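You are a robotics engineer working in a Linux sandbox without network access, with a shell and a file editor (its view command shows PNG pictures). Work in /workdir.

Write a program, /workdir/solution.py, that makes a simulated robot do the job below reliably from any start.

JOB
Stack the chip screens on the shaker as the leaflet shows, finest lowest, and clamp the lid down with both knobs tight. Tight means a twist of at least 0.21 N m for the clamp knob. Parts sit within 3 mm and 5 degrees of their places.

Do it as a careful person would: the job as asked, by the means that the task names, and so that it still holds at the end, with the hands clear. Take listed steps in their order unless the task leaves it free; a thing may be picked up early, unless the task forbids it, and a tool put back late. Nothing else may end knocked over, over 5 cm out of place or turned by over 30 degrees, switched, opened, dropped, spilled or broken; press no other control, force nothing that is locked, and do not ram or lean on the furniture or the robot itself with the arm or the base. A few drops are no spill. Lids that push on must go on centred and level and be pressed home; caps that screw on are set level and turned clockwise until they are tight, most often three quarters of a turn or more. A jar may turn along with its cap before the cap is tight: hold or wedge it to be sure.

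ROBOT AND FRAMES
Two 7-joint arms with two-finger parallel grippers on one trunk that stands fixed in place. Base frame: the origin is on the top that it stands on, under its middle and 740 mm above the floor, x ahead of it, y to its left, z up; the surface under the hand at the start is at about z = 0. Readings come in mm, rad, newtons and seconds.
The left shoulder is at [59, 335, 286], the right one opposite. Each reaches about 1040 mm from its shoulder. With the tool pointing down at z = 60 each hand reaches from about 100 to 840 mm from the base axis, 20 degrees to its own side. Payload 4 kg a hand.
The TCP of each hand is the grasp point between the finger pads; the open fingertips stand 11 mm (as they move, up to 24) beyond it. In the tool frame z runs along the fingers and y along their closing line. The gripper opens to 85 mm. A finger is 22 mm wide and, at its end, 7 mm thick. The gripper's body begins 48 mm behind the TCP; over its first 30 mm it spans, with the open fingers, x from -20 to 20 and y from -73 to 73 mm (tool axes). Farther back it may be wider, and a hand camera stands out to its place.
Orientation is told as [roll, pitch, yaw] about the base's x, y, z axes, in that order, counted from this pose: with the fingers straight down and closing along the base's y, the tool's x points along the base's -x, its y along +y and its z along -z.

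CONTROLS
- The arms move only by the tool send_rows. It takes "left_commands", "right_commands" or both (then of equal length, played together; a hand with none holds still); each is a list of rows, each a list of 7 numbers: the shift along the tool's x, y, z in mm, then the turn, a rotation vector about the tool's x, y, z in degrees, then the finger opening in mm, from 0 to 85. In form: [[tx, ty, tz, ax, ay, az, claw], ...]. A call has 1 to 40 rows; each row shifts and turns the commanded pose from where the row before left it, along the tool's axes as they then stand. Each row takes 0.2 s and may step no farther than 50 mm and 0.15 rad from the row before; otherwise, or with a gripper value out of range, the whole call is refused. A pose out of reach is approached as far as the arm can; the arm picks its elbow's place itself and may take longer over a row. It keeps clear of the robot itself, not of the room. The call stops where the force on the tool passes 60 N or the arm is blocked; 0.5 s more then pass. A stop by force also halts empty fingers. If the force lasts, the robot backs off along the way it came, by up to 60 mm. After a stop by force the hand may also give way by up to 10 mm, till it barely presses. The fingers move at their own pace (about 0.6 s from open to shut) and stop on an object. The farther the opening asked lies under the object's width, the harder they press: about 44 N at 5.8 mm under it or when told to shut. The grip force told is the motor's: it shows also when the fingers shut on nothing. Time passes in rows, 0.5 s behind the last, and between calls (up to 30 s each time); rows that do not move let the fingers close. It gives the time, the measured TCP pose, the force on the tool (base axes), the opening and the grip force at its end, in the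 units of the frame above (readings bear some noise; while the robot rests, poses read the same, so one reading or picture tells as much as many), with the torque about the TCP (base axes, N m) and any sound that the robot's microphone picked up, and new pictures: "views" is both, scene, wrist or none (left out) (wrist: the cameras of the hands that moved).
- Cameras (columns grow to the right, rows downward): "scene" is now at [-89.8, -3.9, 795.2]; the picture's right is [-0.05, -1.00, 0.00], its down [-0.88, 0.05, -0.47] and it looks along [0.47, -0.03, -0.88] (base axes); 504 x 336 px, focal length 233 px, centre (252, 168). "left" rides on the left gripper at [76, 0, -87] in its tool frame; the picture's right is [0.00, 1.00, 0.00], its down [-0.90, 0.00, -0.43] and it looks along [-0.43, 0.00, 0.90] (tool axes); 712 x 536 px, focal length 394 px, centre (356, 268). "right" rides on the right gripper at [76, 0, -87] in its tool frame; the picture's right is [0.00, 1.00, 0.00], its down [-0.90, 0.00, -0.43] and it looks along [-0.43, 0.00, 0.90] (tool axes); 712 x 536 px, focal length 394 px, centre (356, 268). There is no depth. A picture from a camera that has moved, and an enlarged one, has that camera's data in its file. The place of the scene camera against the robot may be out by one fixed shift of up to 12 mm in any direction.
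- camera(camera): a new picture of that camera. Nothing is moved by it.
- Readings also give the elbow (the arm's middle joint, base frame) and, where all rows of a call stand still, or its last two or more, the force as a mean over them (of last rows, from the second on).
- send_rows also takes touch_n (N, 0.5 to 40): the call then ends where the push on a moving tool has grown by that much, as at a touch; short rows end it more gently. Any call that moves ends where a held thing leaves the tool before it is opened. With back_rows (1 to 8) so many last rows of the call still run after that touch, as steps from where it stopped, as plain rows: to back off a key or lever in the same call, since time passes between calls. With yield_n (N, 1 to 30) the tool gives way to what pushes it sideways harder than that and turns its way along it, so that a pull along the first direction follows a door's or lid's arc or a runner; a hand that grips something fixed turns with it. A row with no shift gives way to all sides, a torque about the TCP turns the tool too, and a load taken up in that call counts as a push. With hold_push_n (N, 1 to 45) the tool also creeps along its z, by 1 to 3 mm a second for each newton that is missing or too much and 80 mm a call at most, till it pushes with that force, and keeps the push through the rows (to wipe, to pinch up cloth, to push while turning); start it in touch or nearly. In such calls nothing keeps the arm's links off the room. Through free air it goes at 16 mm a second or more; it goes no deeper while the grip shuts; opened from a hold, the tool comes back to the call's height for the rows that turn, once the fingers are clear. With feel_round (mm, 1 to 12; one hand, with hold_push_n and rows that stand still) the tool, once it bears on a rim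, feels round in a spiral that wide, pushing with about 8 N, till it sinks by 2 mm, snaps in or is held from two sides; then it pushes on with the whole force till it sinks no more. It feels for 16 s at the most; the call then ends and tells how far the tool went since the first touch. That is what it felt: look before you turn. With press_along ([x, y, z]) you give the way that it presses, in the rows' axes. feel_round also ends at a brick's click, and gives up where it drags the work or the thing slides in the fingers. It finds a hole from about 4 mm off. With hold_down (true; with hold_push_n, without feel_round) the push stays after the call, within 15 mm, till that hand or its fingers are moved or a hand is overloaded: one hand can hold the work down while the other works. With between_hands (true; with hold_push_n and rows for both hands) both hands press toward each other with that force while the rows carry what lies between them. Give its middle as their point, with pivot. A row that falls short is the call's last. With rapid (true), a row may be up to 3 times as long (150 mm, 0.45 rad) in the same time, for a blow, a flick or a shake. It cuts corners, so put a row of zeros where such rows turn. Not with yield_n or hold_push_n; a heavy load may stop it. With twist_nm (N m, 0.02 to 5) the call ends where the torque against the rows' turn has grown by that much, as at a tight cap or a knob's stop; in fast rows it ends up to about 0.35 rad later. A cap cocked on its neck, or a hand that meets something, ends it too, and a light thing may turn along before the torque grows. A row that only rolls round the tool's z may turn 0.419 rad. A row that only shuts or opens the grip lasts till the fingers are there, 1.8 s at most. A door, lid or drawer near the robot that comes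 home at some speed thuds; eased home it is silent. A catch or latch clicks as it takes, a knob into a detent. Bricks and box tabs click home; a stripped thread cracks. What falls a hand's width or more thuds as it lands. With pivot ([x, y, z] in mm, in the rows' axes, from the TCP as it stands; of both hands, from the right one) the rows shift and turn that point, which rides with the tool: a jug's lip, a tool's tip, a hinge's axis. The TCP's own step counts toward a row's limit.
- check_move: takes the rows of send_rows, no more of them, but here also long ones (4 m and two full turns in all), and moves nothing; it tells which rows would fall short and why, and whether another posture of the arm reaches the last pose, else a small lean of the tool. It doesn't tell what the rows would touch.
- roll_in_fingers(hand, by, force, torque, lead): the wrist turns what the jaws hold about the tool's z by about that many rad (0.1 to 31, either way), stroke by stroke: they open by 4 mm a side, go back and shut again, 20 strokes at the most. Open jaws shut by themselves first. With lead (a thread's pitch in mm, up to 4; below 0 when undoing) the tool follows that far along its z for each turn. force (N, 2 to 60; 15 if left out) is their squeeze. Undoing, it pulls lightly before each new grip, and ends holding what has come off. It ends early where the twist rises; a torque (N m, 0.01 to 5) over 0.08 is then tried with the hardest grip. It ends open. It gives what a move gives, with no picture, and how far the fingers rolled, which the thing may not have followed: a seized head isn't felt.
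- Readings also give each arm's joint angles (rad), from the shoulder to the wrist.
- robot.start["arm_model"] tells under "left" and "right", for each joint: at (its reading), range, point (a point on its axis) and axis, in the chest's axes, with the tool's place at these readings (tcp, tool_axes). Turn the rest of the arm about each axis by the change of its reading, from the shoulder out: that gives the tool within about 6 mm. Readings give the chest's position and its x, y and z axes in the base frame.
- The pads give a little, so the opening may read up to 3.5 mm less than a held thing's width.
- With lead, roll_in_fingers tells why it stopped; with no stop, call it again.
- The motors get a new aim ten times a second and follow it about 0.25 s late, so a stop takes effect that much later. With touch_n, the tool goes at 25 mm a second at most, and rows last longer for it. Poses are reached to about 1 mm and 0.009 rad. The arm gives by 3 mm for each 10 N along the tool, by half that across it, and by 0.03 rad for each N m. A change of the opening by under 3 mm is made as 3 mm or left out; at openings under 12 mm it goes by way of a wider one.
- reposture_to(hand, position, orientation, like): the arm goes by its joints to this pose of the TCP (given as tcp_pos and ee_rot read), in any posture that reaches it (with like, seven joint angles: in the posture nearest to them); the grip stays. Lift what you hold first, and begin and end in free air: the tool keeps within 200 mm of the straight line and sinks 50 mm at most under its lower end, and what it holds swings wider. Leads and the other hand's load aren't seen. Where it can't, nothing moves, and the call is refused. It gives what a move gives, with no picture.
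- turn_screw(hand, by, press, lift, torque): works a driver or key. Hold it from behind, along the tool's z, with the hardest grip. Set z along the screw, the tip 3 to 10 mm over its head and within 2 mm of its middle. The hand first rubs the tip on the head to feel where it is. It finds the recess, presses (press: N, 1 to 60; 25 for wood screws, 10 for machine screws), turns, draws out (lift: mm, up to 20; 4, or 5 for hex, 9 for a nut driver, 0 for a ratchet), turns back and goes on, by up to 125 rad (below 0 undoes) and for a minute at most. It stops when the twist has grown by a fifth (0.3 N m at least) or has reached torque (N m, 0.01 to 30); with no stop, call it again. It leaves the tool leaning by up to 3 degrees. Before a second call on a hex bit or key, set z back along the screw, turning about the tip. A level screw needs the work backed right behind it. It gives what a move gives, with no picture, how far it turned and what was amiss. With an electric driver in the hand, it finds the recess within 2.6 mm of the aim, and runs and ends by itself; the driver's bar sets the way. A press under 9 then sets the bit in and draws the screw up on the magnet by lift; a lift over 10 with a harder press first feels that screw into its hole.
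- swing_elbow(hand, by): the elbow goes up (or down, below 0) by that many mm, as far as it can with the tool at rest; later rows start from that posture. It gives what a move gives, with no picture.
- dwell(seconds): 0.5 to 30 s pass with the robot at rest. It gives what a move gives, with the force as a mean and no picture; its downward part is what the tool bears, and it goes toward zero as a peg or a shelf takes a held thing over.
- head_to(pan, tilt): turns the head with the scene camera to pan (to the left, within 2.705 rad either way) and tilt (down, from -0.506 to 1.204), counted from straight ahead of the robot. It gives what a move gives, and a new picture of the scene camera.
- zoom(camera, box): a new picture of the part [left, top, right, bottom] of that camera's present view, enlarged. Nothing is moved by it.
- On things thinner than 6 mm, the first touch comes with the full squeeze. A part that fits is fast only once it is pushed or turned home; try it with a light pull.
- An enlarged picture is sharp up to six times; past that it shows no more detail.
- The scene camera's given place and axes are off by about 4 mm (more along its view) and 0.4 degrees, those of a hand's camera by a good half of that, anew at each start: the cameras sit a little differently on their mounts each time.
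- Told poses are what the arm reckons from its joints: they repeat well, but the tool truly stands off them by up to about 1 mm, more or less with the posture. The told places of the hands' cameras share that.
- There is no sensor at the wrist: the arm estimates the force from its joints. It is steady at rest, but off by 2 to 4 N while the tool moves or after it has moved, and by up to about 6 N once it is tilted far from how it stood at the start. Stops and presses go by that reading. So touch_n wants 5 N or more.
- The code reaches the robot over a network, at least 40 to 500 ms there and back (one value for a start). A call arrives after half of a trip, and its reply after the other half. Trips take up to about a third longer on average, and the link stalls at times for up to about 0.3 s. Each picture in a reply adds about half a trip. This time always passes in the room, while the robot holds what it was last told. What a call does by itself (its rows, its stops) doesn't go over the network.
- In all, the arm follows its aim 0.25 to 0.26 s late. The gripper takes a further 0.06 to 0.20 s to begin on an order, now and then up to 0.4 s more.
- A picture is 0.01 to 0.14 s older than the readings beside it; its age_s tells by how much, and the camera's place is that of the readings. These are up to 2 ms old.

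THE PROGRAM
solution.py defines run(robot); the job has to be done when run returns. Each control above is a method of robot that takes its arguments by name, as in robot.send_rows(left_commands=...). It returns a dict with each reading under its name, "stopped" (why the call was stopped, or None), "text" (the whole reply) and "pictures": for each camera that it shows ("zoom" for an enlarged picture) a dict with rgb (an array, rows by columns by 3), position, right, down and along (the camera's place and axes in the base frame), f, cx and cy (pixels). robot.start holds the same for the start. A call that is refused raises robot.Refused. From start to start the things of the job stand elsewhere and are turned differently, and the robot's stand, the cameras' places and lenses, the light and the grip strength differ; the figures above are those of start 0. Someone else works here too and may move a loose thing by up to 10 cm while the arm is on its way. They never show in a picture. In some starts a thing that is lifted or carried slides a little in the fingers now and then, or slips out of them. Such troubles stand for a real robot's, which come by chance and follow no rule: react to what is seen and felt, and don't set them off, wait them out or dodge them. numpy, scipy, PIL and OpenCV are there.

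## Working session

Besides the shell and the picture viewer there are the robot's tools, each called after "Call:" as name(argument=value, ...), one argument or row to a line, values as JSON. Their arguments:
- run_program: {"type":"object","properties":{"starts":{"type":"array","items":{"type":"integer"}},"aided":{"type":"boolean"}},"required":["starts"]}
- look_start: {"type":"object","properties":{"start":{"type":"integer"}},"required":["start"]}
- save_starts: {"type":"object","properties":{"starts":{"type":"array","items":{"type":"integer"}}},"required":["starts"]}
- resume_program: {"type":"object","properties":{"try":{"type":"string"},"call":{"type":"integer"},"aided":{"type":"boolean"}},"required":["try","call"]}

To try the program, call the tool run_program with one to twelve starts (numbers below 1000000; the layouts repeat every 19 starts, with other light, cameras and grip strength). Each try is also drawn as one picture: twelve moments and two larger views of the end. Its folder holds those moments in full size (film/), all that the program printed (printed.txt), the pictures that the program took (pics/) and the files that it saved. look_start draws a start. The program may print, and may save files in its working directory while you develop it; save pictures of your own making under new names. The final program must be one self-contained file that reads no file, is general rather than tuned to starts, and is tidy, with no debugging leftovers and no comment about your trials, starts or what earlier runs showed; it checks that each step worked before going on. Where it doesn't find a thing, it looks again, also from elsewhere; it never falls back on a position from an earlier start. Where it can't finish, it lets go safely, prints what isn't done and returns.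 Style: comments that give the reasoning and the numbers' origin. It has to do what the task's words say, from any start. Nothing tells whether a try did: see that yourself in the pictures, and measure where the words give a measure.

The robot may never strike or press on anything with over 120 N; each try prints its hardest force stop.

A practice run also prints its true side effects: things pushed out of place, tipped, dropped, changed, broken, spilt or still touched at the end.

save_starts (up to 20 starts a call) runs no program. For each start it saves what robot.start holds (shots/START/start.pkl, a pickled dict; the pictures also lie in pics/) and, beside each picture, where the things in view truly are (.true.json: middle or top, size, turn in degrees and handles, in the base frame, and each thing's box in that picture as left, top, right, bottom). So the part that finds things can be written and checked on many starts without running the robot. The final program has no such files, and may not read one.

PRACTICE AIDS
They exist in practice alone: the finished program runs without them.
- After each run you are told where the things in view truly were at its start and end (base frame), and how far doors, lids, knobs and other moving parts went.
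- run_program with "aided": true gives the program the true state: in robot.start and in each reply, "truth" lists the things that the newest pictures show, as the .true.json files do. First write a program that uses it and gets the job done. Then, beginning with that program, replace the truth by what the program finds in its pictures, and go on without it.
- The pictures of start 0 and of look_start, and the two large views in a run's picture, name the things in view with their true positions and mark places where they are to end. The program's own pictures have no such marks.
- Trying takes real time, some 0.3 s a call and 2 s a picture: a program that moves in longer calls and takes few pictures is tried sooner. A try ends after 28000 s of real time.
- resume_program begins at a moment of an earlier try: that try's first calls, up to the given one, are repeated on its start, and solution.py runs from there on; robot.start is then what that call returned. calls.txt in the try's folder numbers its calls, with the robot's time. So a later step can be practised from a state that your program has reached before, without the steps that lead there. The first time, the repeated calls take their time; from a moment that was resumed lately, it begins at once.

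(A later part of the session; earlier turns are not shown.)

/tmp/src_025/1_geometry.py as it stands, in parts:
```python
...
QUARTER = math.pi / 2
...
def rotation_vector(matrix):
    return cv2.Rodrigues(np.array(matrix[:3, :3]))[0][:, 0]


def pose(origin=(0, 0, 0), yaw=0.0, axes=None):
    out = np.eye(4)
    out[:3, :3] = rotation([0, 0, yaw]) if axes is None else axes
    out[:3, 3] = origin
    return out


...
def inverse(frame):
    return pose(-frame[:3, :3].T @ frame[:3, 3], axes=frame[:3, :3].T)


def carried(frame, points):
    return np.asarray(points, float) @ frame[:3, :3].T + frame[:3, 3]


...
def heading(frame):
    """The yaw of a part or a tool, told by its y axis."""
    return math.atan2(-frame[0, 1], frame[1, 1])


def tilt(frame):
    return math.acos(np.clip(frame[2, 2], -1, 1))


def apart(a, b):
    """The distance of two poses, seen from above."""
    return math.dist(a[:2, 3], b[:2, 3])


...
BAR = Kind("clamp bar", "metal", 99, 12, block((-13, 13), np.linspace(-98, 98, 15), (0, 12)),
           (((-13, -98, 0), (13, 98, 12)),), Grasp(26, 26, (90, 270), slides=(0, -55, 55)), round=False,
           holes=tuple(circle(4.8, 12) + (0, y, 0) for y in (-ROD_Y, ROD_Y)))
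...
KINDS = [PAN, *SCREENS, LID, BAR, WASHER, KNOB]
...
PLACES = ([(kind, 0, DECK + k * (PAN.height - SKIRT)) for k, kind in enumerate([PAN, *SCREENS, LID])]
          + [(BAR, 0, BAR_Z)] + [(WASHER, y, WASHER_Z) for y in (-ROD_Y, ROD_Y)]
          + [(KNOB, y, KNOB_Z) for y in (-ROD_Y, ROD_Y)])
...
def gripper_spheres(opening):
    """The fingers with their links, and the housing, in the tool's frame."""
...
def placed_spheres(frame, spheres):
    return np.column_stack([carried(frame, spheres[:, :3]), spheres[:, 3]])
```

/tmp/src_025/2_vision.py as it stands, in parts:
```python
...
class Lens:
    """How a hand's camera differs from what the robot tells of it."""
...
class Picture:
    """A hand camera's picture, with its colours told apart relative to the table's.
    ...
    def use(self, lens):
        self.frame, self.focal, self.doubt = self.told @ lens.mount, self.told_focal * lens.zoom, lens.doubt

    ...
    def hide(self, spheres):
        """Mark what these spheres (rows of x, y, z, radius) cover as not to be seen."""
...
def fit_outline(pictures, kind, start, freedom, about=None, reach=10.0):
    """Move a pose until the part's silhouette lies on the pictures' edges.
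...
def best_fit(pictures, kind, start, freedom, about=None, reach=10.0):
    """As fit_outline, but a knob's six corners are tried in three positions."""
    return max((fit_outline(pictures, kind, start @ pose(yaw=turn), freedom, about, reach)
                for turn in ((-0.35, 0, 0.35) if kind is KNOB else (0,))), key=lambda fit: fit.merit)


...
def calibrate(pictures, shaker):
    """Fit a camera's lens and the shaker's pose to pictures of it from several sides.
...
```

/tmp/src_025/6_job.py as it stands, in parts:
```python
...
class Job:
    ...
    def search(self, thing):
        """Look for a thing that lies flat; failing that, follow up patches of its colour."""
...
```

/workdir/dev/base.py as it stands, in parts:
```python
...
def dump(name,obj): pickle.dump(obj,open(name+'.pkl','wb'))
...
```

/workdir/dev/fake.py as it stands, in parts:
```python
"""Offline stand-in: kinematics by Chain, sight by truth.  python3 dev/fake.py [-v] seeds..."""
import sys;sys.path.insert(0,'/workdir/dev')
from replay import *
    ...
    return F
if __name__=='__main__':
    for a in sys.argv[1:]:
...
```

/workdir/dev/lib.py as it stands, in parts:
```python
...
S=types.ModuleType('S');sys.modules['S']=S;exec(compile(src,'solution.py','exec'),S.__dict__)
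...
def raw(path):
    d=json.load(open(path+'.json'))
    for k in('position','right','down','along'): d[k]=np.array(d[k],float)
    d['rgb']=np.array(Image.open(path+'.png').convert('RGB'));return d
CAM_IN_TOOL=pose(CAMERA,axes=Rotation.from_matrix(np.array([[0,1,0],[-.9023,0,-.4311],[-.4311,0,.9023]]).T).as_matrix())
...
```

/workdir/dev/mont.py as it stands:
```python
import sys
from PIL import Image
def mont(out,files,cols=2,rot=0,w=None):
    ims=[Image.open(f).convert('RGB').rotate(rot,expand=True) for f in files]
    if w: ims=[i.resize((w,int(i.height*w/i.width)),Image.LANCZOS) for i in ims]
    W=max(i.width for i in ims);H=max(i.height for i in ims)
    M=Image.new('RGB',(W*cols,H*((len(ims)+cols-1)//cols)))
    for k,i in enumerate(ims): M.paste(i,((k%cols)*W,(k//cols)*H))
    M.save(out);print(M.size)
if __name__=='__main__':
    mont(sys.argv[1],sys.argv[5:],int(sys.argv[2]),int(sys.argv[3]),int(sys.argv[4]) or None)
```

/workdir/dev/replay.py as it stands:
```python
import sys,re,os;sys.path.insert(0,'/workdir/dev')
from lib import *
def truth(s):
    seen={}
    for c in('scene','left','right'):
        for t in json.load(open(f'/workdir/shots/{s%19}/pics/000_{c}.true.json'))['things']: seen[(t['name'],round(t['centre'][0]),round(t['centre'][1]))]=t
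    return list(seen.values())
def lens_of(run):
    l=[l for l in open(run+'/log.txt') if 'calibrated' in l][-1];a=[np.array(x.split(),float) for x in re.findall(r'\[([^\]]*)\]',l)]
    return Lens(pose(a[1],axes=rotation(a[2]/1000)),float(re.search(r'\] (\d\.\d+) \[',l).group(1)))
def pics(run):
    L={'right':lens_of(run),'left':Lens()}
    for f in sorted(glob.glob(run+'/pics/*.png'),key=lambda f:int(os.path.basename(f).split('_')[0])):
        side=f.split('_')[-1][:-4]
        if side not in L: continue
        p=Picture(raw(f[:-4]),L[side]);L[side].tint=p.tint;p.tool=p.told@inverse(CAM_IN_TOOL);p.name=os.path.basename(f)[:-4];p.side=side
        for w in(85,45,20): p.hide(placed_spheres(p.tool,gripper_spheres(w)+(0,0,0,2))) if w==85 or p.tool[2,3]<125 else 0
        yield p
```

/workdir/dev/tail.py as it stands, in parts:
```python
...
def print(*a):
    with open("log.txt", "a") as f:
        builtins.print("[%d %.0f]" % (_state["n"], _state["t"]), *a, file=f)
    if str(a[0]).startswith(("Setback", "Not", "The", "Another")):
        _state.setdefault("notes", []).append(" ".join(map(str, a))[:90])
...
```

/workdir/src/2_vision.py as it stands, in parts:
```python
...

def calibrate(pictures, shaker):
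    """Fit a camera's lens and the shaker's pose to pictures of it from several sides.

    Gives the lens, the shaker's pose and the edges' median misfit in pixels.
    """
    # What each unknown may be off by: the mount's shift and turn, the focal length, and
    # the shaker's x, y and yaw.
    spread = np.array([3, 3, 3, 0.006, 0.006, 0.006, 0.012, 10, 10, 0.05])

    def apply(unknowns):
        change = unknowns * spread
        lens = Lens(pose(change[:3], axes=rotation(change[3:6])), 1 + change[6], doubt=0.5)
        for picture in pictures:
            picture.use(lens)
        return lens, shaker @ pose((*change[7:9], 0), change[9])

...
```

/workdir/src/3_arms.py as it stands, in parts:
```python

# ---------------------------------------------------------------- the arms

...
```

```bash
cd /workdir; ls runs/025_start112/pics | head -60 | tr '\n' ' '; head -12 runs/025_start112/log.txt | cut -c1-200; head -30 runs/025_start112/calls.txt; cat dev/lib.py; cat runs/025_start112/pics/$(ls runs/025_start112/pics | grep json | head -1)
```

```text
000_left.json 000_left.png 000_right.json 000_right.png 000_scene.json 000_scene.png 005_right.json 005_right.png 007_right.json 007_right.png 010_right.json 010_right.png 012_right.json 012_right.png 016_left.json 016_left.png 020_right.json 020_right.png 022_right.json 022_right.png 026_right.json 026_right.png 029_right.json 029_right.png 038_right.json 038_right.png 040_right.json 040_right.png 049_right.json 049_right.png 059_right.json 059_right.png 062_right.json 062_right.png 066_right.json 066_right.png 069_right.json 069_right.png 071_right.json 071_right.png 073_right.json 073_right.png 075_right.json 075_right.png 078_right.json 078_right.png 081_right.json 081_right.png 089_right.json 089_right.png 091_right.json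 091_right.png 099_right.json 099_right.png 108_right.json 108_right.png 111_right.json 111_right.png 113_right.json 113_right.png [9 34] calibrated [0.07 3.75 1.4 ] [ 2.3  1.  -0.2] 1.0111 [ 414.97 -384.89] 0.0064 0.27 4
[17 53] found [('shaker', 415.0, -385.0), ('leaflet', 542.0, -585.0), ('catch pan', 387.0, -45.0), ('blue screen', 121.0, -659.0), ('green screen', 338.0, -194.0), ('yellow screen', 283.0, -634.0), ('
[17 53] fit catch pan [386.8 -45.4] 0  tool yaw -105 -105
[30 72]    grip catch pan r 3.2 depth -2.7  | [-0.3  0.3 -0. ] [ 0.  -0.  -0.2] s0.80 v0.37 e0.18 | [ 0.   1.3 -2.7] [-0.  -0.   0.2] s0.89 v0.35 e0.09 | [ 0.   1.5 -3. ] [-0.4 -0.  -0.7] s0.90 v0.35 
[32 74]    grip catch pan r 3.2 depth 0.4  | [-0.1 -0.3 -0. ] [ 0.  -0.  -0.1] s0.92 v0.36 e0.12 | [ 0.   0.6 -2.3] [-0.  -0.  -0.3] s1.00 v0.35 e0.04 | [-0.1  0.8 -2.4] [-0.3 -0.3 -0.3] s1.00 v0.35 e
[39 87]    grip catch pan r 3.2 depth 0.7  | [ 0.1  0.2 -0. ] [ 0.  -0.   0.1] s0.63 v0.36 e0.18 | [ 0.3  1.  -2.1] [-0.   0.  -0.2] s0.72 v0.36 e0.15 | [ 0.3  1.2 -2.4] [-0.3  0.  -0.1] s0.72 v0.36 e
[44 95]    set down catch pan [0 0] 0.2 [-0.1  0.2] [-0.2 -0.2  1.3]
[47 98]    inspect catch pan [1.2 0.5 2.6] [ 0.1 -0.2  0. ] s0.77 v0.90 e0.09
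[60 133]    relay blue screen right 0.0 [ 125. -661.] [ 130. -720.]
[72 155]    grip blue screen r 4.1 depth -2.7  | [-0.8 -4.8 -0.1] [ 0.1 -0.  -0.5] s0.27 v0.35 e0.26 | [ 0.1 -0.1 -2.7] [-0.  -0.   0.5] s0.46 v0.36 e0.15 | [ 0.3  0.1 -3. ] [-0.2  0.3  0.5] s0.47 v0.
[74 157]    grip blue screen r 4.1 depth -0.1  | [-0.8 -5.  -0.1] [ 0.1 -0.  -0.5] s0.28 v0.35 e0.26 | [ 0.1 -0.1 -2.8] [-0.  -0.   0.8] s0.50 v0.36 e0.06 | [-0.   0.2 -3.1] [-0.5 -0.3  0.7] s0.52 v0.
[81 164]    grip blue screen r 4.1 depth 0.1  | [-0.8 -4.7 -0.1] [ 0.1 -0.  -0.3] s0.28 v0.35 e0.22 | [ 0.1 -0.1 -2.6] [-0.  -0.   0.7] s0.48 v0.36 e0.05 | [ 0.2 -0.  -2.8] [-0.1  0.1  1.3] s0.49 v0.3
1 10.5 s send_rows
2 18.9 s send_rows
3 19.1 s camera
4 22.1 s send_rows
5 22.3 s camera
6 29.9 s send_rows
7 30.1 s camera
8 33.6 s send_rows
9 33.9 s camera
10 38.8 s send_rows
11 40.9 s send_rows
12 41.1 s camera
13 43.4 s send_rows
14 49.6 s send_rows
15 49.9 s camera
16 53.0 s send_rows
17 53.2 s camera
18 58.6 s send_rows
19 61.3 s send_rows
20 61.5 s camera
21 62.3 s check_move
22 63.6 s send_rows
23 63.8 s camera
24 65.2 s send_rows
25 66.3 s send_rows
26 67.4 s send_rows
27 68.5 s send_rows
28 70.6 s send_rows
29 72.3 s send_rows
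30 72.5 s camera
import sys,json,glob,pickle,types,time
import numpy as np
from PIL import Image
src=''.join(open(f).read() for f in sorted(glob.glob('/workdir/src/[0-9]_*.py')))
S=types.ModuleType('S');sys.modules['S']=S;exec(compile(src,'solution.py','exec'),S.__dict__)
globals().update({k:v for k,v in S.__dict__.items() if not k.startswith('__')})
np.set_printoptions(precision=2,suppress=True,linewidth=170)
def raw(path):
    d=json.load(open(path+'.json'))
    for k in('position','right','down','along'): d[k]=np.array(d[k],float)
    d['rgb']=np.array(Image.open(path+'.png').convert('RGB'));return d
CAM_IN_TOOL=pose(CAMERA,axes=Rotation.from_matrix(np.array([[0,1,0],[-.9023,0,-.4311],[-.4311,0,.9023]]).T).as_matrix())
def pic(d,w=85,mount=np.eye(4),tint=None,zoom=1.):
    p=Picture(raw(d) if isinstance(d,str) else d,Lens(mount,zoom,tint));p.tool=p.told@inverse(CAM_IN_TOOL)
    if w is not None:
        p.hide(placed_spheres(p.tool,gripper_spheres(w)+(0,0,0,2)))
    return p
def overlay(p,items,out,scale=1,crop=None):
    im=p.rgb.copy();im[p.clear<.5]=im[p.clear<.5]*.7+(60,0,60);im=cv2.resize(im,None,fx=scale,fy=scale,interpolation=cv2.INTER_CUBIC).clip(0,255).astype(np.uint8)
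    for k,T in items:
        pts=k.outline if hasattr(k,'outline') else k
        for u,v in (silhouette(p,carried(T,pts))[1]+.5)*scale:
            if abs(u)<5e3 and abs(v)<5e3: cv2.circle(im,(int(u),int(v)),1 if scale>1 else 0,(255,0,255),-1)
    if crop: im=im[crop[1]*scale:crop[3]*scale,crop[0]*scale:crop[2]*scale]
    Image.fromarray(im).save(out)
TRUE={'catch pan':'catch pan','lid':'screen lid','washer':'nylon washer','knob':'clamp knob'}
{"position": [384.7, -3.5, 478.4], "right": [-0.0014, 1.0, -0.0005], "down": [0.903, 0.0015, 0.4296], "along": [0.4296, 0.0001, -0.9031], "f": 393.6, "cx": 356.0, "cy": 268.0, "age_s": 0.03}
```

```bash
cd /workdir; cat > dev/calexp.py <<'EOF'
import sys,re,os;sys.path.insert(0,'/workdir/dev')
from lib import *
import lib
def load(run):
    cams=[int(l.split()[0]) for l in open(run+'/calls.txt') if l.split()[-1]=='camera']
    files=[f[:-4] for f in sorted(glob.glob(run+'/pics/*.png'),key=lambda f:int(os.path.basename(f).split('_')[0])) if not os.path.basename(f).startswith('000')]
    return dict(zip(cams,files))
def P(f,lens,w):
    p=Picture(raw(f),lens);p.tool=p.told@inverse(CAM_IN_TOOL);p.hide(placed_spheres(p.tool,gripper_spheres(w)+(0,0,0,2)));return p
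def cal(ps,shaker,zoom,zs):
    src=S_src.replace('0.006, 0.006, 0.006, 0.012,','0.006, 0.006, 0.006, %g,'%zs).replace('1 + change[6]','%g + change[6]'%zoom)
    ns=dict(S.__dict__);exec(src,ns);return ns['calibrate'](ps,shaker)
S_src=src[src.index('def calibrate(pictures, shaker)'):src.index('# ---------------------------------------------------------------- the arms')]
K={k.name:k for k in KINDS}
if __name__=='__main__':
  for run in sys.argv[1:]:
    M=load(run);log=open(run+'/log.txt').read().split('\n')
    l=[l for l in log if 'calibrated' in l][0];n=int(l[1:].split()[0]);cnt=int(l.split()[-1])
    a=[np.array(x.split(),float) for x in re.findall(r'\[([^\]]*)\]',l)]
    sh=pose((*a[3],0),float(l.split()[-3]))
    fs=[f for c,f in M.items() if c<=n and f.endswith('right')][-cnt:]
    L=Lens();ps=[]
    for f in fs: ps.append(P(f,L,85));L.tint=ps[-1].tint
    ins=[(int(l[1:].split()[0]),re.search(r'inspect (.*?) \[',l).group(1)) for l in log if 'inspect' in l and 'knob' not in l]
    ips=[(P(M[c],L,K[k].grasp.opening),K[k]) for c,k in ins]
    gr=[(int(l[1:].split()[0]),re.search(r'grip (.*?) r ',l).group(1)) for l in log if re.search(r'  grip (.*?) r ',l)]
    print(run, 'f',ps[0].told_focal)
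    for zoom,zs in((1,.012),(1,1e-6),(.995,1e-6)):
        lens,s2,mis=cal(ps,sh,zoom,zs);out=[]
        for p,k in ips:
            p.use(lens)
            goals=[s2@pose((0,y,z)) for kk,y,z in PLACES if kk is k]
            g=min(goals,key=lambda g:apart(g,p.tool))
            fit=best_fit([p],k,g,(4,4,6,.03,.03,0 if k.round else .3),reach=5);out.append(fit.pose[2,3]-g[2,3])
        print('  %.4f'%lens.zoom,lens.mount[:3,3].round(1),s2[:2,3].round(1),'%.2f'%mis,np.round(out,1))
EOF
python dev/calexp.py runs/025_start11[2-6] > /tmp/a.txt & python dev/calexp.py runs/025_start11[7-9] runs/025_start12? > /tmp/b.txt; wait; cat /tmp/a.txt /tmp/b.txt
```

```text
runs/025_start112 f 393.6
  1.0107 [0.1 3.7 1.5] [ 415.  -384.9] 0.26 [ 2.6  2.9  2.2  2.8  2.1  1.4  0.5  0.  -0.3]
  1.0000 [0.  2.3 4.7] [ 415.  -384.9] 0.29 [ 1.1  1.4  0.7  1.3  0.6  0.1 -0.9 -1.2 -1.3]
  0.9950 [0.  1.6 6.2] [ 415.  -384.9] 0.30 [ 0.4  0.7 -0.   0.6 -0.1 -0.5 -1.4 -1.8 -1.8]
runs/025_start113 f 393.6
  0.9958 [ 0.1 -2.8  3.7] [413.5 -84.2] 0.28 [-0.   0.3 -0.3  0.4  4.   0.1  0.  -1.  -2.2 -1.4]
  1.0000 [ 0.1 -2.4  2.5] [413.6 -84.2] 0.29 [ 0.4  0.8  0.2  0.8  4.5  0.6  0.4 -0.8 -1.8 -1.1]
  0.9950 [ 0.2 -2.7  3.9] [413.5 -84.2] 0.29 [-0.1  0.3 -0.4  0.3  4.   0.  -0.  -1.2 -2.3 -1.7]
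runs/025_start114 f 393.6
  1.0042 [0.5 0.6 3.8] [415.  -34.2] 0.19 [ 1.5  1.6  1.3  1.4  1.   1.2 -0.4 -0.6  0.3]
  1.0000 [0.7 0.3 5. ] [414.9 -34.2] 0.19 [ 1.   1.1  0.8  1.   0.6  0.8 -0.8 -0.8  0. ]
  0.9950 [ 0.6 -0.1  6.4] [414.9 -34.2] 0.22 [ 0.5  0.5  0.2  0.4 -0.   0.3 -1.3 -1.1 -0.4]
runs/025_start115 f 393.6
  1.0011 [-2.2  3.2 -4. ] [ 416.3 -184.7] 0.21 [ 1.3  0.7  0.8  0.7  0.7  0.3 -0.4 -1.  -0.8]
  1.0000 [-2.1  3.  -3.7] [ 416.3 -184.7] 0.22 [ 1.2  0.5  0.7  0.6  0.6  0.2 -0.6 -1.1 -1.1]
  0.9950 [-2.   2.9 -2.2] [ 416.3 -184.7] 0.23 [ 0.6 -0.1  0.1 -0.   0.1 -0.3 -1.2 -1.5 -0.9]
runs/025_start116 f 393.6
  1.0047 [ 1.2  3.3 -3.7] [415.8 -85.5] 0.24 [ 1.5  1.4  1.   1.3  0.9  0.7  0.4 -1.  -0.9]
  1.0000 [ 1.1  3.  -2.4] [415.8 -85.5] 0.25 [ 1.   0.9  0.5  0.8  0.4  0.3 -0.2 -1.4 -1.3]
  0.9950 [ 0.9  2.8 -0.9] [415.8 -85.5] 0.26 [ 0.4  0.3 -0.   0.3 -0.2 -0.2 -0.8 -1.7 -1.6]
runs/025_start117 f 393.6
  0.9979 [ 0.5 -2.1  3.8] [415.2  15. ] 0.27 [ 0.7  0.6  0.3  0.4  0.2  0.6 -1.1 -0.9 -0.5]
  1.0000 [ 0.6 -2.   3.2] [415.2  15. ] 0.28 [ 0.9  0.8  0.5  0.5  0.4  0.8 -0.9 -0.8 -0.5]
  0.9950 [ 0.6 -2.4  4.6] [415.1  15. ] 0.26 [ 0.4  0.3  0.   0.1 -0.   0.4 -1.4 -1.1 -0.8]
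runs/025_start118 f 393.6
  0.9974 [-0.9 -0.6 -5.4] [414.4  15.3] 0.25 [ 0.5  0.4  0.2  0.6  0.3  0.5 -0.9 -0.5 -0.1]
  1.0000 [-0.9 -0.3 -6.1] [414.4  15.3] 0.26 [ 0.8  0.6  0.4  0.8  0.5  0.7 -0.6 -0.4  0.4]
  0.9950 [-1.1 -0.6 -4.7] [414.4  15.3] 0.25 [ 0.3  0.1 -0.   0.3  0.   0.3 -1.2 -0.8 -0.1]
runs/025_start119 f 393.6
  0.9971 [-1.1 -2.1  2.6] [415.2  14.8] 0.22 [ 0.4  0.2  0.2  0.3 -0.3 -0.1 -1.8 -1.4 -1.3]
  1.0000 [-1.2 -1.9  1.8] [415.3  14.8] 0.23 [ 0.7  0.5  0.5  0.6  0.   0.2 -1.5 -1.2 -1.2]
  0.9950 [-1.3 -2.3  3.2] [415.2  14.8] 0.22 [ 0.2 -0.  -0.   0.1 -0.5 -0.2 -2.  -1.6 -1.4]
runs/025_start121 f 393.6
  1.0047 [1.5 3.  1.4] [ 415.9 -186.1] 0.22 [ 1.4  1.1  1.1  1.2  1.2  1.1  0.9 -0.4  0.5 -0.4]
  1.0000 [1.4 2.6 2.7] [ 415.9 -186.1] 0.20 [ 0.9  0.7  0.6  0.8  0.7  0.6  0.5 -0.8  0.1 -0.7]
  0.9950 [1.4 2.1 4.1] [ 415.8 -186.1] 0.26 [ 0.3  0.1 -0.   0.2  0.2  0.   0.  -1.2 -0.2 -1. ]
runs/025_start122 f 393.6
  1.0010 [ 0.2 -1.1 -4.2] [ 365.1 -334.5] 0.24 [ 0.8  0.6  0.7  0.7  0.4  0.3 -1.3 -1.1 -0.7]
  1.0000 [ 0.1 -1.2 -3.9] [ 365.1 -334.5] 0.22 [ 0.7  0.5  0.6  0.6  0.2  0.1 -1.4 -1.3 -0.7]
  0.9950 [ 0.1 -1.9 -2.3] [ 365.1 -334.5] 0.24 [ 0.  -0.2 -0.1 -0.1 -0.4 -0.5 -2.  -1.7 -1.3]
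```

```bash
cd /workdir; cat > dev/gripexp.py <<'EOF'
import sys;sys.path.insert(0,'/workdir/dev')
from calexp import *
from replay import lens_of
rows=[]
for run in sys.argv[2:]:
    M=load(run);log=open(run+'/log.txt').read().split('\n')
    l=[l for l in log if 'calibrated' in l][0];n=int(l[1:].split()[0]);cnt=int(l.split()[-1])
    a=[np.array(x.split(),float) for x in re.findall(r'\[([^\]]*)\]',l)]
    sh=pose((*a[3],0),float(l.split()[-3]));old=lens_of(run)
    fs=[f for c,f in M.items() if c<=n and f.endswith('right')][-cnt:]
    L=Lens();ps=[]
    for f in fs: ps.append(P(f,L,85));L.tint=ps[-1].tint
    new,s2,mis=cal(ps,sh,1,1e-6);new.tint=old.tint=L.tint
    for i,l in enumerate(log):
        if 'inspect' in l and 'knob' not in l and 'set down' in log[i-1] and '  grip' in log[i-2]:
            name=re.search(r'inspect (.*?) \[',l).group(1);k=K[name]
            g=log[i-2];w=float(g.split(' r ')[1].split()[0])
            parts=[[np.array(x.split(),float) for x in re.findall(r'\[([^\]]*)\]',s)] for s in g.split('|')[1:]]
            sup=float(re.search(r' s(\d\.\d+)',g.split('|')[1]).group(1))
            sd=[np.array(x.split(),float) for x in re.findall(r'\[([^\]]*)\]',log[i-1])];aside,dev=sd[1],sd[2]
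            pi=P(M[int(l[1:].split()[0])],new,k.grasp.opening);pg=P(M[int(g[1:].split()[0])],old,w)
            goal=min([sh@pose((0,y,z)) for kk,y,z in PLACES if kk is k],key=lambda g:apart(g,pi.tool))
            seen=best_fit([pi],k,goal,(4,4,6,.03,.03,0 if k.round else .3),reach=5).pose
            tool=pg.tool;pads=tool@pose((0,0,17))
            # nominal grip
            off=np.array([0,0,0.]) 
            if k.grasp.width==4: off[1]=58.2*np.sign(carried(inverse(tool),goal[:3,3])[1])
            nom=pose(carried(tool,off+(0,0,k.grasp.height)),heading(goal))
            if k is BAR: nom=pose(nom[:3,3],heading(tool)+QUARTER)
            F=lambda start,fr,reach=5: fit_outline([pg],k,start,fr,pads,reach)
            slid_old=F(nom,(6,3,6,.003,.003,.05)).pose
            rel=lambda T: carried(inverse(tool),T[:3,3])-carried(inverse(tool),nom[:3,3])
            used=rel(slid_old)+(parts[0][0] if sup>.5 else 0)-parts[1][0]
            true=used+tool[:3,:3].T@np.append(seen[:2,3]-goal[:2,3]-dev-aside,0)
            pg.use(new)
            est=dict(used=used,nom=np.zeros(3))
            fits={}
            for nm,fr in dict(slid=(6,3,6,.003,.003,.05),zfix=(3,3,0,.003,.003,.05),z1=(3,3,1,.003,.003,.05),y5=(3,.5,6,.003,.003,.05),y5z1=(3,.5,1,.003,.003,.05),y5t=(3,.5,1,.03,.003,.05),y5tt=(3,.5,1,.03,.03,.05),z1t=(3,3,1,.03,.003,.05)).items():
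                f=F(nom,fr);est[nm]=rel(f.pose);fits[nm]=(f.support,f.error,rotation_vector(inverse(tool)@f.pose@inverse(inverse(tool)@nom)))
            rows.append((run,name,true,est,fits,np.sign(off[1]),tilt(seen),seen[:3,3]-goal[:3,3]))
pickle.dump(rows,open(sys.argv[1],'wb'))
EOF
python dev/gripexp.py /tmp/g1.pkl runs/025_start11[2-6] & python dev/gripexp.py /tmp/g2.pkl runs/025_start11[7-9] runs/025_start12? ; wait
cat > /tmp/sum.py <<'EOF'
import pickle,numpy as np
np.set_printoptions(precision=2,suppress=True,linewidth=200)
R=pickle.load(open('/tmp/g1.pkl','rb'))+pickle.load(open('/tmp/g2.pkl','rb'))
for grp in('tray','lid','clamp bar','washer'):
    rs=[r for r in R if (r[1]==grp or grp=='tray' and r[5]) and r[6]<.04]
    print(grp,len(rs))
    for nm in rs[0][3]:
        e=np.array([(r[3][nm]-r[2])[:2]*(1,r[5] or 1) for r in rs]);z=np.array([r[3][nm][2] for r in rs])
        print('  %5s'%nm,'mean',e.mean(0),'sd',e.std(0),'max',np.abs(e).max(0),'z %.2f sd %.2f'%(z.mean(),z.std()), 'sup %.2f'%np.mean([r[4][nm][0] for r in rs]) if nm in rs[0][4] else '')
EOF
python /tmp/sum.py
```

```text
tray 51
   used mean [-0.   0.1] sd [0.47 1.13] max [1.44 3.63] z -0.95 sd 1.14 
    nom mean [-0.47  0.29] sd [0.55 0.42] max [1.79 1.22] z 0.00 sd 0.00 
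   slid mean [ 0.01 -0.03] sd [0.42 0.39] max [1.59 1.1 ] z -0.86 sd 1.07 sup 0.93
   zfix mean [-0.15  0.6 ] sd [0.63 1.13] max [3.17 5.98] z -0.11 sd 0.13 sup 0.89
     z1 mean [-0.01  0.06] sd [0.43 0.34] max [1.71 0.77] z -0.67 sd 0.83 sup 0.93
     y5 mean [-0.02  0.08] sd [0.41 0.34] max [1.51 0.73] z -0.72 sd 0.95 sup 0.93
   y5z1 mean [-0.03  0.13] sd [0.42 0.32] max [1.6  0.75] z -0.62 sd 0.85 sup 0.93
    y5t mean [-0.02  0.27] sd [0.41 0.32] max [1.34 0.96] z -0.51 sd 0.70 sup 0.93
   y5tt mean [-0.11  0.26] sd [0.47 0.32] max [1.75 0.96] z -0.44 sd 0.62 sup 0.93
    z1t mean [-0.01  0.18] sd [0.43 0.39] max [1.72 1.2 ] z -0.59 sd 0.64 sup 0.93
lid 10
   used mean [ 0.15 -0.06] sd [0.33 0.32] max [0.79 0.54] z -0.70 sd 0.98 
    nom mean [-0.47 -0.17] sd [0.46 0.23] max [1.24 0.67] z 0.00 sd 0.00 
   slid mean [ 0.12 -0.06] sd [0.39 0.3 ] max [0.96 0.54] z -0.78 sd 1.16 sup 0.98
   zfix mean [ 0.2  -0.02] sd [0.32 0.37] max [0.8  0.63] z -0.00 sd 0.00 sup 0.86
     z1 mean [ 0.12 -0.06] sd [0.39 0.3 ] max [0.96 0.54] z -0.77 sd 1.14 sup 0.98
     y5 mean [ 0.12 -0.06] sd [0.39 0.3 ] max [0.96 0.54] z -0.78 sd 1.16 sup 0.97
   y5z1 mean [ 0.12 -0.06] sd [0.39 0.3 ] max [0.96 0.54] z -0.77 sd 1.15 sup 0.98
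    y5t mean [ 0.12 -0.08] sd [0.39 0.29] max [0.96 0.53] z -0.78 sd 1.14 sup 0.97
   y5tt mean [ 0.09 -0.08] sd [0.38 0.29] max [0.81 0.54] z -0.79 sd 1.14 sup 0.97
    z1t mean [ 0.12 -0.08] sd [0.38 0.29] max [0.96 0.53] z -0.78 sd 1.15 sup 0.97
clamp bar 10
   used mean [ 0.55 -0.05] sd [0.68 0.34] max [1.47 0.62] z -1.34 sd 0.72 
    nom mean [ 0.29 -0.16] sd [0.95 0.48] max [1.94 1.01] z 0.00 sd 0.00 
   slid mean [ 0.81 -0.1 ] sd [0.59 0.28] max [1.46 0.55] z 0.16 sd 1.85 sup 0.78
   zfix mean [ 0.8  -0.09] sd [0.57 0.28] max [1.22 0.55] z -0.00 sd 0.00 sup 0.78
     z1 mean [ 0.78 -0.09] sd [0.57 0.27] max [1.29 0.56] z -0.05 sd 1.17 sup 0.79
     y5 mean [ 0.8  -0.11] sd [0.59 0.27] max [1.44 0.55] z 0.20 sd 1.82 sup 0.79
   y5z1 mean [ 0.78 -0.07] sd [0.56 0.26] max [1.28 0.54] z -0.04 sd 1.15 sup 0.78
    y5t mean [ 0.78 -0.07] sd [0.56 0.3 ] max [1.25 0.54] z -0.10 sd 1.03 sup 0.78
   y5tt mean [ 0.75 -0.08] sd [0.62 0.3 ] max [1.34 0.5 ] z -0.58 sd 0.40 sup 0.81
    z1t mean [ 0.78 -0.09] sd [0.56 0.27] max [1.29 0.56] z -0.05 sd 1.16 sup 0.78
washer 20
   used mean [0.25 0.05] sd [0.72 0.15] max [1.41 0.33] z -1.01 sd 0.42 
    nom mean [-0.26 -0.01] sd [0.64 0.35] max [1.45 0.77] z 0.00 sd 0.00 
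   slid mean [0.45 0.05] sd [0.3  0.15] max [0.88 0.33] z -1.04 sd 0.47 sup 1.00
   zfix mean [-0.42  0.05] sd [0.51 0.16] max [1.53 0.37] z -0.00 sd 0.00 sup 1.00
     z1 mean [-0.18  0.05] sd [0.5  0.16] max [1.31 0.39] z -0.28 sd 0.09 sup 1.00
     y5 mean [0.41 0.04] sd [0.3  0.15] max [0.82 0.32] z -0.99 sd 0.47 sup 1.00
   y5z1 mean [-0.19  0.04] sd [0.51 0.17] max [1.32 0.36] z -0.27 sd 0.09 sup 1.00
    y5t mean [-0.2   0.04] sd [0.51 0.16] max [1.31 0.35] z -0.26 sd 0.09 sup 1.00
   y5tt mean [-0.15  0.04] sd [0.43 0.16] max [1.11 0.35] z -0.29 sd 0.13 sup 1.00
    z1t mean [-0.18  0.05] sd [0.51 0.16] max [1.32 0.37] z -0.28 sd 0.09 sup 1.00
```

```bash
cd /workdir; grep -c Setback runs/025_start*/log.txt | tr '\n' ' '; echo; grep -h "set down" runs/025_start*/log.txt | awk '{print $5,$6}' | sed 's/\[.*//' | sort | uniq -c; for s in 117 118; do echo "=== $s"; grep -n -B6 -A3 "moved too far" runs/025_start$s/log.txt | cut -c1-250; done; for s in 112 115; do echo "=== $s"; grep -n -B4 -A3 "reads 0.0" runs/025_start$s/log.txt | cut -c1-250; done
```

```text
runs/025_start112/log.txt:2 runs/025_start113/log.txt:1 runs/025_start114/log.txt:0 runs/025_start115/log.txt:3 runs/025_start116/log.txt:2 runs/025_start117/log.txt:1 runs/025_start118/log.txt:1 runs/025_start119/log.txt:0 runs/025_start121/log.txt:2 runs/025_start122/log.txt:2 
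     19 blue screen
     15 catch pan
     20 clamp bar
     11 green screen
     42 knob 
     12 lid 
     17 red screen
     33 washer 
     13 yellow screen
=== 117
89-[464 830]    grip knob r 32.8 depth 0.1  | [-0.3 -0.3 -0. ] [-0.   0.  -0.2] s1.00 v0.66 e0.17 | [-1.6 -0.3  1.4] [-0.   0.  -0.3] s1.00 v0.66 e0.07 | [-1.6 -0.3  1.4] [-0.1 -0.  -0.3] s1.00 v0.66 e0.07
90-[469 838]    set down knob [0 0] 0.1 [0.2 0.1] [ 1.8  0.3 -0.3]
91-[472 841] fit knob [129.9  99.9] -3  tool yaw -123 -120
92-[484 854]    grip knob r 33.1 depth -3.8  | [-0.   1.3  0. ] [-0.  0.  1.] s0.62 v0.62 e0.27 | [ 3.7  1.3 -3.8] [-0.  -0.   0.8] s0.76 v0.60 e0.26 | [ 3.8  1.3 -3.9] [-0.2 -0.3  0.5] s0.79 v0.60 e0.27
93-[486 856]    grip knob r 33.1 depth 5.1 SLID | [-5.   0.1  5.1] [-0.  -0.   0.1] s1.00 v0.65 e0.42 | [-1.2  0.1  1.3] [-0.   0.  -0.3] s1.00 v0.62 e0.08 | [-1.   0.1  1.1] [-0.1  0.6 -0.2] s1.00 v0.61 e0.07
94-[493 865]    grip knob r 33.1 depth 0.5  | [ 1.1 -1.  -0. ] [ 0.  -0.  -0.5] s0.54 v0.62 e0.24 | [ 3.4 -0.2 -3.3] [-0.  -0.  -0.1] s0.59 v0.61 e0.10 | [-0.2 -0.1 -5.6] [ -0.1 -25.2   0.1] s0.57 v0.63 e0.12
95:[493 865] Setback: the knob has moved too far in the fingers
96-[505 893]    located knob [390.4 199.    0. ] tilt 0.0 yaw 0 3
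97-[511 914]    located knob [391.  199.5   0. ] tilt 0.0 yaw 1 3
98-[511 914] fit knob [391.  199.5] 1  tool yaw -119 -120
=== 118
84-[463 847]    grip knob r 32.8 depth -0.1  | [ 0.6  0.1 -0. ] [-0.   0.   0.4] s1.00 v0.66 e0.16 | [-0.8  0.1  1.6] [-0.  -0.   0.6] s1.00 v0.66 e0.06 | [-0.8  0.1  1.6] [-0.1 -0.   0.5] s1.00 v0.66 e0.06
85-[468 855]    set down knob [0 0] -0.1 [0.  0.1] [-1.3  0.4  2.2]
86-[471 858] fit knob [190.1  19.7] -13  tool yaw -133 -120
87-[483 871]    grip knob r 33.2 depth -4.4  | [-0.2 -1.3  0. ] [ 0.   0.  -0.9] s0.55 v0.63 e0.18 | [ 3.9 -1.4 -4.4] [ 0.  -0.  -1.1] s0.69 v0.60 e0.21 | [ 2.6 -1.4 -3.9] [ 0.2 -6.  -0.8] s0.73 v0.60 e0.22
88-[485 872]    grip knob r 33.2 depth 6.2 SLID | [-5.6  0.4  6.2] [ 0.  -0.  -0.2] s0.98 v0.63 e0.43 | [-1.5  0.4  1.8] [ 0.  -0.  -0.4] s1.00 v0.62 e0.06 | [-1.4  0.4  1.7] [ 0.3  0.2 -0.2] s1.00 v0.62 e0.06
89-[492 881]    grip knob r 33.2 depth 0.6  | [ 0.3 -0.4 -0. ] [ 0.  -0.  -0.3] s0.59 v0.65 e0.52 | [ 4.1 -0.4 -3.8] [ 0.  -0.  -0.1] s0.62 v0.63 e0.10 | [ 4.6 -0.5 -4.2] [ 0.4  1.4 -0.3] s0.62 v0.63 e0.06
90:[492 881] Setback: the knob has moved too far in the fingers
91-[504 908]    located knob [388.7 200.   -0.7] tilt 4.5 yaw -3 3
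92-[510 927]    located knob [387.3 199.9   0. ] tilt 0.0 yaw -1 3
93-[510 927] fit knob [387.3 199.9] -1  tool yaw -121 -120
=== 112
91-[473 930]    rolled 2.0 None 230.2 [ 415.3 -466.5  261.5] -1.45
92-[478 968]    rolled 0.96 None 229.0 [ 415.3 -466.3  260.9] -1.227
93-[484 974]    inspect knob [-0.1  0.2  1.5] [-0.6 -0.3  0.5] s0.80 v1.00 e0.25
94-[484 974]    relay knob right 0.15 [ 173. -522.] [ 270. -640.]
95:[495 995] Setback: the grip on the knob reads 0.0 mm
96-[503 1014]    located knob [ 2.605e+02 -5.610e+02 -2.000e-01] tilt 9.2 yaw -8 3
97-[509 1037]    located knob [ 260.9 -558.6    0. ] tilt 0.0 yaw -7 3
98-[509 1037] fit knob [ 260.9 -558.6] -7  tool yaw -127 -120
=== 115
1-[11 36] calibrated [-2.17  3.2  -4.27] [ 0.2 -1.5 -5. ] 1.0018 [ 416.33 -184.72] -0.0001 0.22 5
2-[11 36] found [('shaker', 416.0, -185.0), ('leaflet', 543.0, -384.0), ('catch pan', 547.0, 65.0), ('blue screen', 196.0, -584.0), ('green screen', 308.0, 15.0), ('yellow screen', 402.0, -570.0), ('red screen', 209.0, 219.0), ('lid', 430.0, -376.0),
3-[11 36]    relay washer right 0.0 [ 319. -115.] [430.   0.]
4:[22 53] Setback: the grip on the washer reads 0.0 mm
5-[30 74]    located washer [279.  -73.1   0. ] tilt 0.0 yaw 0 3
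6-[36 95]    located washer [279.  -73.5   0. ] tilt 0.0 yaw 0 3
7-[36 95] fit catch pan [543.8  62.5] 0  tool yaw -105 -105
```

```bash
cd /workdir; cat > /tmp/m.py <<'EOF'
import sys;sys.path.insert(0,'/workdir/dev')
from calexp import *
run=sys.argv[1];M=load(run);a,b=int(sys.argv[2]),int(sys.argv[3])
print(' '.join(f+'.png' for c,f in M.items() if a<=c<=b))
EOF
sed -n 484,497p runs/025_start112/calls.txt; python dev/mont.py /tmp/m.png 3 0 460 $(python /tmp/m.py runs/025_start112 485 500) $(python /tmp/m.py runs/025_start115 12 27); python /tmp/m.py runs/025_start112 485 500;python /tmp/m.py runs/025_start115 12 27
```

```text
484 974.1 s camera
485 983.7 s send_rows
486 983.9 s camera
487 984.3 s check_move
488 985.6 s send_rows
489 985.8 s camera
490 987.4 s send_rows
491 988.6 s send_rows
492 989.7 s send_rows
493 990.8 s send_rows
494 992.9 s send_rows
495 994.8 s send_rows
496 996.6 s send_rows
497 998.5 s send_rows
(1380, 692)
runs/025_start112/pics/535_right.png runs/025_start112/pics/538_right.png runs/025_start112/pics/548_right.png
runs/025_start115/pics/018_right.png runs/025_start115/pics/021_right.png runs/025_start115/pics/034_right.png
```

View /tmp/m.png

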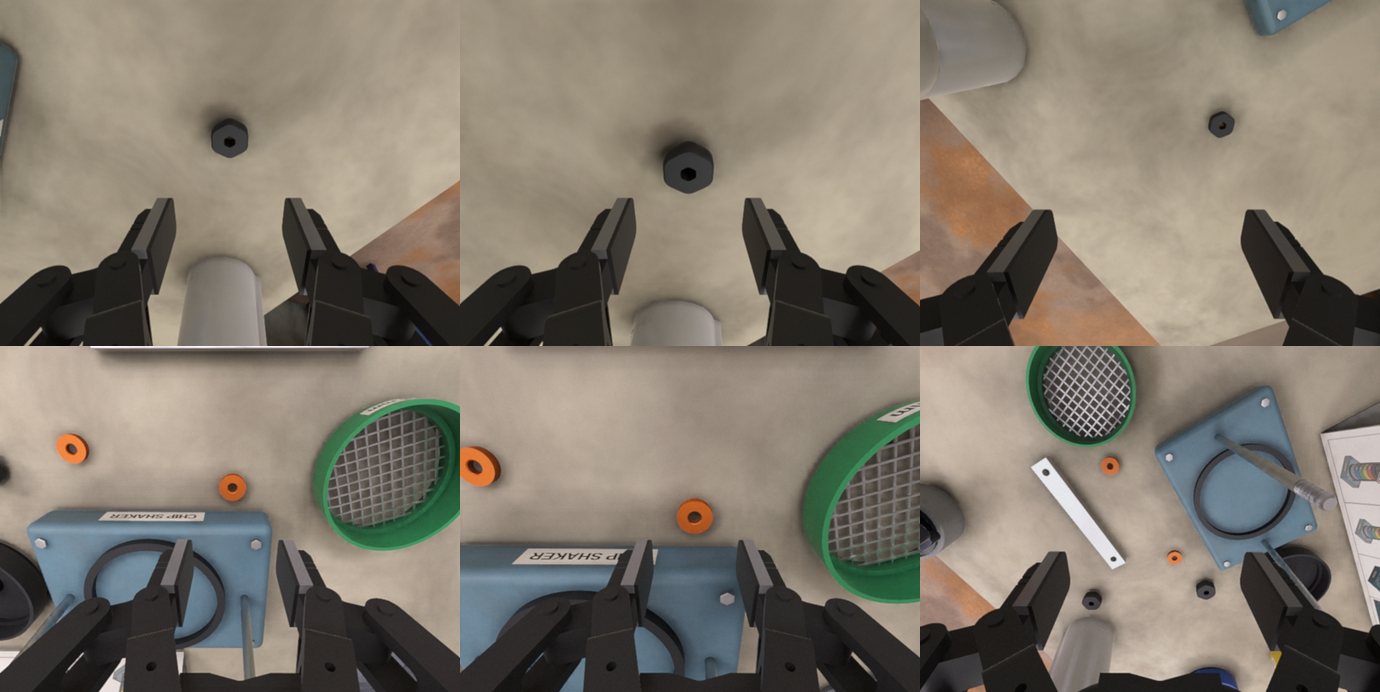

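```bash
cd /workdir; cat > dev/gripexp2.py <<'EOF'
import sys;sys.path.insert(0,'/workdir/dev')
from calexp import *
rows=[]
for run in sys.argv[2:]:
    M=load(run);log=open(run+'/log.txt').read().split('\n')
    l=[l for l in log if 'calibrated' in l][0];n=int(l[1:].split()[0]);cnt=int(l.split()[-1])
    a=[np.array(x.split(),float) for x in re.findall(r'\[([^\]]*)\]',l)]
    sh=pose((*a[3],0),float(l.split()[-3]))
    fs=[f for c,f in M.items() if c<=n and f.endswith('right')][-cnt:]
    L=Lens();ps=[]
    for f in fs: ps.append(P(f,L,85));L.tint=ps[-1].tint
    new,s2,mis=cal(ps,sh,1,1e-6);new.tint=L.tint
    stage=0
    for i,l in enumerate(log):
        if re.search(r'\] fit |relay',l): stage=0
        m=re.search(r'  grip (.*?) r ([\d.]+)',l)
        if not m: continue
        k=K[m.group(1)];c=int(l[1:].split()[0]);pg=P(M[c],new,float(m.group(2)));tool=pg.tool
        if stage==0: lean=math.pi-tilt(tool)
        stage+=1
        if lean>.05: continue
        pads=tool@pose((0,0,17));best=None
        for off in ((-58.2,58.2) if k.grasp.width==4 else (0,)):
            nom=pose(carried(tool,(0,off,k.grasp.height)),heading(tool)+(QUARTER if k is BAR else 0))
            f=fit_outline([pg],k,nom,(6,3,6,.003,.003,.05),pads,5)
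            if best is None or f.support*f.in_view>best[0].support*best[0].in_view: best=f,carried(inverse(tool),f.pose[:3,3])-(0,off,k.grasp.height)
        rows.append((run[-3:],c,k.name,stage,best[1],best[0].support,best[0].error,M[c],tool[2,3]))
pickle.dump(rows,open(sys.argv[1],'wb'))
EOF
python dev/gripexp2.py /tmp/h1.pkl runs/025_start11[2-6] & python dev/gripexp2.py /tmp/h2.pkl runs/025_start11[7-9] runs/025_start12? ; wait
cat > /tmp/sum2.py <<'EOF'
import pickle,numpy as np
np.set_printoptions(precision=1,suppress=True,linewidth=200)
R=pickle.load(open('/tmp/h1.pkl','rb'))+pickle.load(open('/tmp/h2.pkl','rb'))
for grp in('screen','pan','lid','bar','washer','knob'):
    for st in (1,2,3):
        rs=[r for r in R if r[2].endswith(grp) and min(r[3],3)==st]
        d=np.array([r[4] for r in rs]);s=np.array([r[5] for r in rs])
        print('%7s'%grp,st,len(rs),'median',np.median(d,0),'z pct',np.percentile(d[:,2],[0,10,25,75,90,100]),'x',np.percentile(d[:,0],[0,100]),'y',np.percentile(d[:,1],[0,100]),'sup',(np.percentile(s,[0,10,25,50])*100).round())
print()
for r in R:
    if r[2]=='knob' and (r[5]<.9 or abs(r[4][2]-1.4)>2): print(r[0],r[1],r[3],r[4],'%.2f %.2f'%r[5:7],r[7][-13:])
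EOF
python /tmp/sum2.py
```

```text
 screen 1 44 median [ 0.4  0.1 -1.2] z pct [-2.3 -1.8 -1.5 -0.8 -0.6  1.7] x [-0.7  1.6] y [-0.8  1.3] sup [31. 55. 62. 96.]
 screen 2 44 median [ 0.4  0.1 -1. ] z pct [-2.2 -1.6 -1.3 -0.5  0.1  1.9] x [-0.7  1.5] y [-0.9  1.1] sup [52. 64. 71. 98.]
 screen 3 50 median [ 0.5  0.2 -0.9] z pct [-2.  -1.6 -1.3 -0.4  0.1  0.8] x [-0.6  2.1] y [-1.1  0.9] sup [47. 85. 88. 97.]
    pan 1 10 median [ 0.4 -0.1 -1.5] z pct [-2.3 -2.1 -1.9 -1.  -0.9 -0.8] x [-0.3  1.6] y [-0.8  0.8] sup [78. 87. 91. 96.]
    pan 2 10 median [ 0.4 -0.1 -1.5] z pct [-2.  -1.9 -1.7 -0.8 -0.7 -0.6] x [-0.4  1.6] y [-0.9  0.6] sup [71. 74. 79. 94.]
    pan 3 10 median [ 0.4 -0.5 -1.4] z pct [-4.6 -2.4 -1.7 -1.  -0.2  0. ] x [-0.6  1.5] y [-1.3  0.6] sup [71. 73. 79. 86.]
    lid 1 12 median [ 0.6  0.3 -1.3] z pct [-1.9 -1.5 -1.5 -1.  -0.8 -0.5] x [-0.7  1.4] y [-0.3  0.6] sup [73. 74. 76. 80.]
    lid 2 10 median [ 0.7  0.  -1.2] z pct [-1.9 -1.5 -1.4 -0.8 -0.2  2.4] x [-0.7  1.2] y [-0.3  0.6] sup [73. 73. 78. 89.]
    lid 3 11 median [ 0.8  0.2 -1.1] z pct [-1.8 -1.4 -1.4 -0.8 -0.5  2.5] x [-0.6  1.3] y [-0.3  0.6] sup [90. 93. 99. 99.]
    bar 1 10 median [ 0.6 -0.  -0.1] z pct [-0.6 -0.6 -0.5  0.4  0.5  0.8] x [-0.6  2.2] y [-0.3  0.5] sup [86. 86. 87. 90.]
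    bar 2 10 median [-0.4 -0.1  1.8] z pct [-0.2  1.3  1.7  2.3  2.4  3.2] x [-1.1  2.4] y [-0.4  0.4] sup [85. 85. 85. 87.]
    bar 3 16 median [ 0.2 -0.1 -0.2] z pct [-1.2 -0.8 -0.8  0.5  3.5  4.6] x [-0.8  2.1] y [-0.8  0.6] sup [67. 73. 76. 79.]
 washer 1 22 median [ 0.9  0.  -1.5] z pct [-2.3 -2.1 -1.8 -1.1 -0.8  0.4] x [-0.2  2.6] y [-0.3  0.6] sup [ 47.  95.  98. 100.]
 washer 2 22 median [ 0.7 -0.  -1.2] z pct [-2.2 -2.  -1.7 -0.8 -0.6 -0.3] x [-0.5  2.4] y [-0.4  0.5] sup [ 98.  98. 100. 100.]
 washer 3 27 median [ 0.7 -0.1 -1.1] z pct [-2.3 -1.7 -1.3 -0.8 -0.5 -0.2] x [-0.5  2.5] y [-0.4  0.5] sup [100. 100. 100. 100.]
   knob 1 22 median [-1.3 -0.   0.5] z pct [-5.7 -4.4 -0.1  1.   1.3  2. ] x [-2.2  4.7] y [-0.4  0.5] sup [58. 67. 72. 81.]
   knob 2 22 median [-1.1 -0.   0.6] z pct [-0.6 -0.3  0.   1.   1.2  1.7] x [-2.2  0.9] y [-0.5  0.5] sup [ 78.  96. 100. 100.]
   knob 3 32 median [-1.1 -0.   0.5] z pct [-1.5 -0.5  0.1  1.2  1.3  1.6] x [-2.3  0.6] y [-1.3  0.6] sup [54. 57. 59. 64.]

112 455 2 [ 0.9 -0.3  0.6] 0.86 0.05 ics/500_right
112 462 3 [ 0.6 -0.3  1.1] 0.66 0.08 ics/507_right
112 520 1 [ 4.7 -0.4 -4.8] 0.67 0.18 ics/570_right
112 527 3 [-0.1 -0.4  0.5] 0.62 0.06 ics/577_right
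113 503 1 [-2.2 -0.3  2. ] 0.63 0.08 ics/552_right
114 423 1 [-2.  -0.4 -0.2] 0.80 0.07 ics/468_right
114 495 1 [-1.4 -0.2  0.1] 0.81 0.06 ics/545_right
114 501 3 [-1.3 -0.2  0.1] 0.56 0.09 ics/551_right
115 479 3 [-2.3  0.4  0.4] 0.66 0.06 ics/527_right
115 483 4 [-2.3  0.4  0.4] 0.66 0.06 ics/531_right
115 546 1 [-1.1  0.5 -0.5] 0.82 0.07 ics/597_right
115 555 3 [-1.2 -0.4 -0.5] 0.61 0.33 ics/607_right
115 562 4 [-0.1  0.1 -1.5] 0.69 0.36 ics/614_right
116 400 1 [-0.   0.4  1.2] 0.79 0.08 ics/446_right
116 484 1 [0.  0.5 0.4] 0.83 0.11 ics/536_right
116 493 3 [0.1 0.4 0.3] 0.54 0.07 ics/545_right
117 412 1 [-0.9 -0.2  0.6] 0.83 0.11 ics/456_right
117 484 1 [ 4.1 -0.2 -5.7] 0.77 0.27 ics/532_right
117 493 3 [-1.2 -0.3 -0.2] 0.57 0.05 ics/541_right
117 523 1 [-1.4 -0.3  1.1] 0.84 0.07 ics/572_right
117 525 2 [-1.2 -0.5  1. ] 0.78 0.06 ics/574_right
117 532 3 [-1.3 -0.4  1.2] 0.57 0.04 ics/581_right
117 539 4 [-1.4 -0.4  1.3] 0.58 0.09 ics/588_right
118 411 1 [-1.3  0.3  1. ] 0.70 0.07 ics/457_right
118 483 1 [ 4.2  0.2 -5. ] 0.67 0.25 ics/533_right
118 492 3 [-0.9  0.3  0.7] 0.61 0.08 ics/543_right
118 522 1 [-1.2  0.3  0.2] 0.69 0.12 ics/574_right
118 529 3 [-1.  -0.4  0. ] 0.60 0.31 ics/581_right
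119 425 1 [-1.9 -0.2  1.4] 0.58 0.07 ics/471_right
119 434 3 [-1.7 -0.3  1.3] 0.63 0.05 ics/480_right
119 477 3 [-0.7 -1.3 -0.7] 0.57 0.26 ics/526_right
119 484 4 [-1.4  0.1  1.1] 0.58 0.28 ics/533_right
119 491 5 [-1.3  0.3  1.3] 0.63 0.30 ics/541_right
121 455 3 [-1.4  0.5 -0.5] 0.57 0.07 ics/499_right
121 518 1 [-1.5  0.5  0.5] 0.90 0.08 ics/567_right
122 453 3 [-1.   0.1  1.3] 0.62 0.06 ics/497_right
122 521 1 [-2.2  0.1  0.7] 0.80 0.06 ics/570_right
122 530 3 [-2.   0.1  0.5] 0.62 0.10 ics/579_right
```

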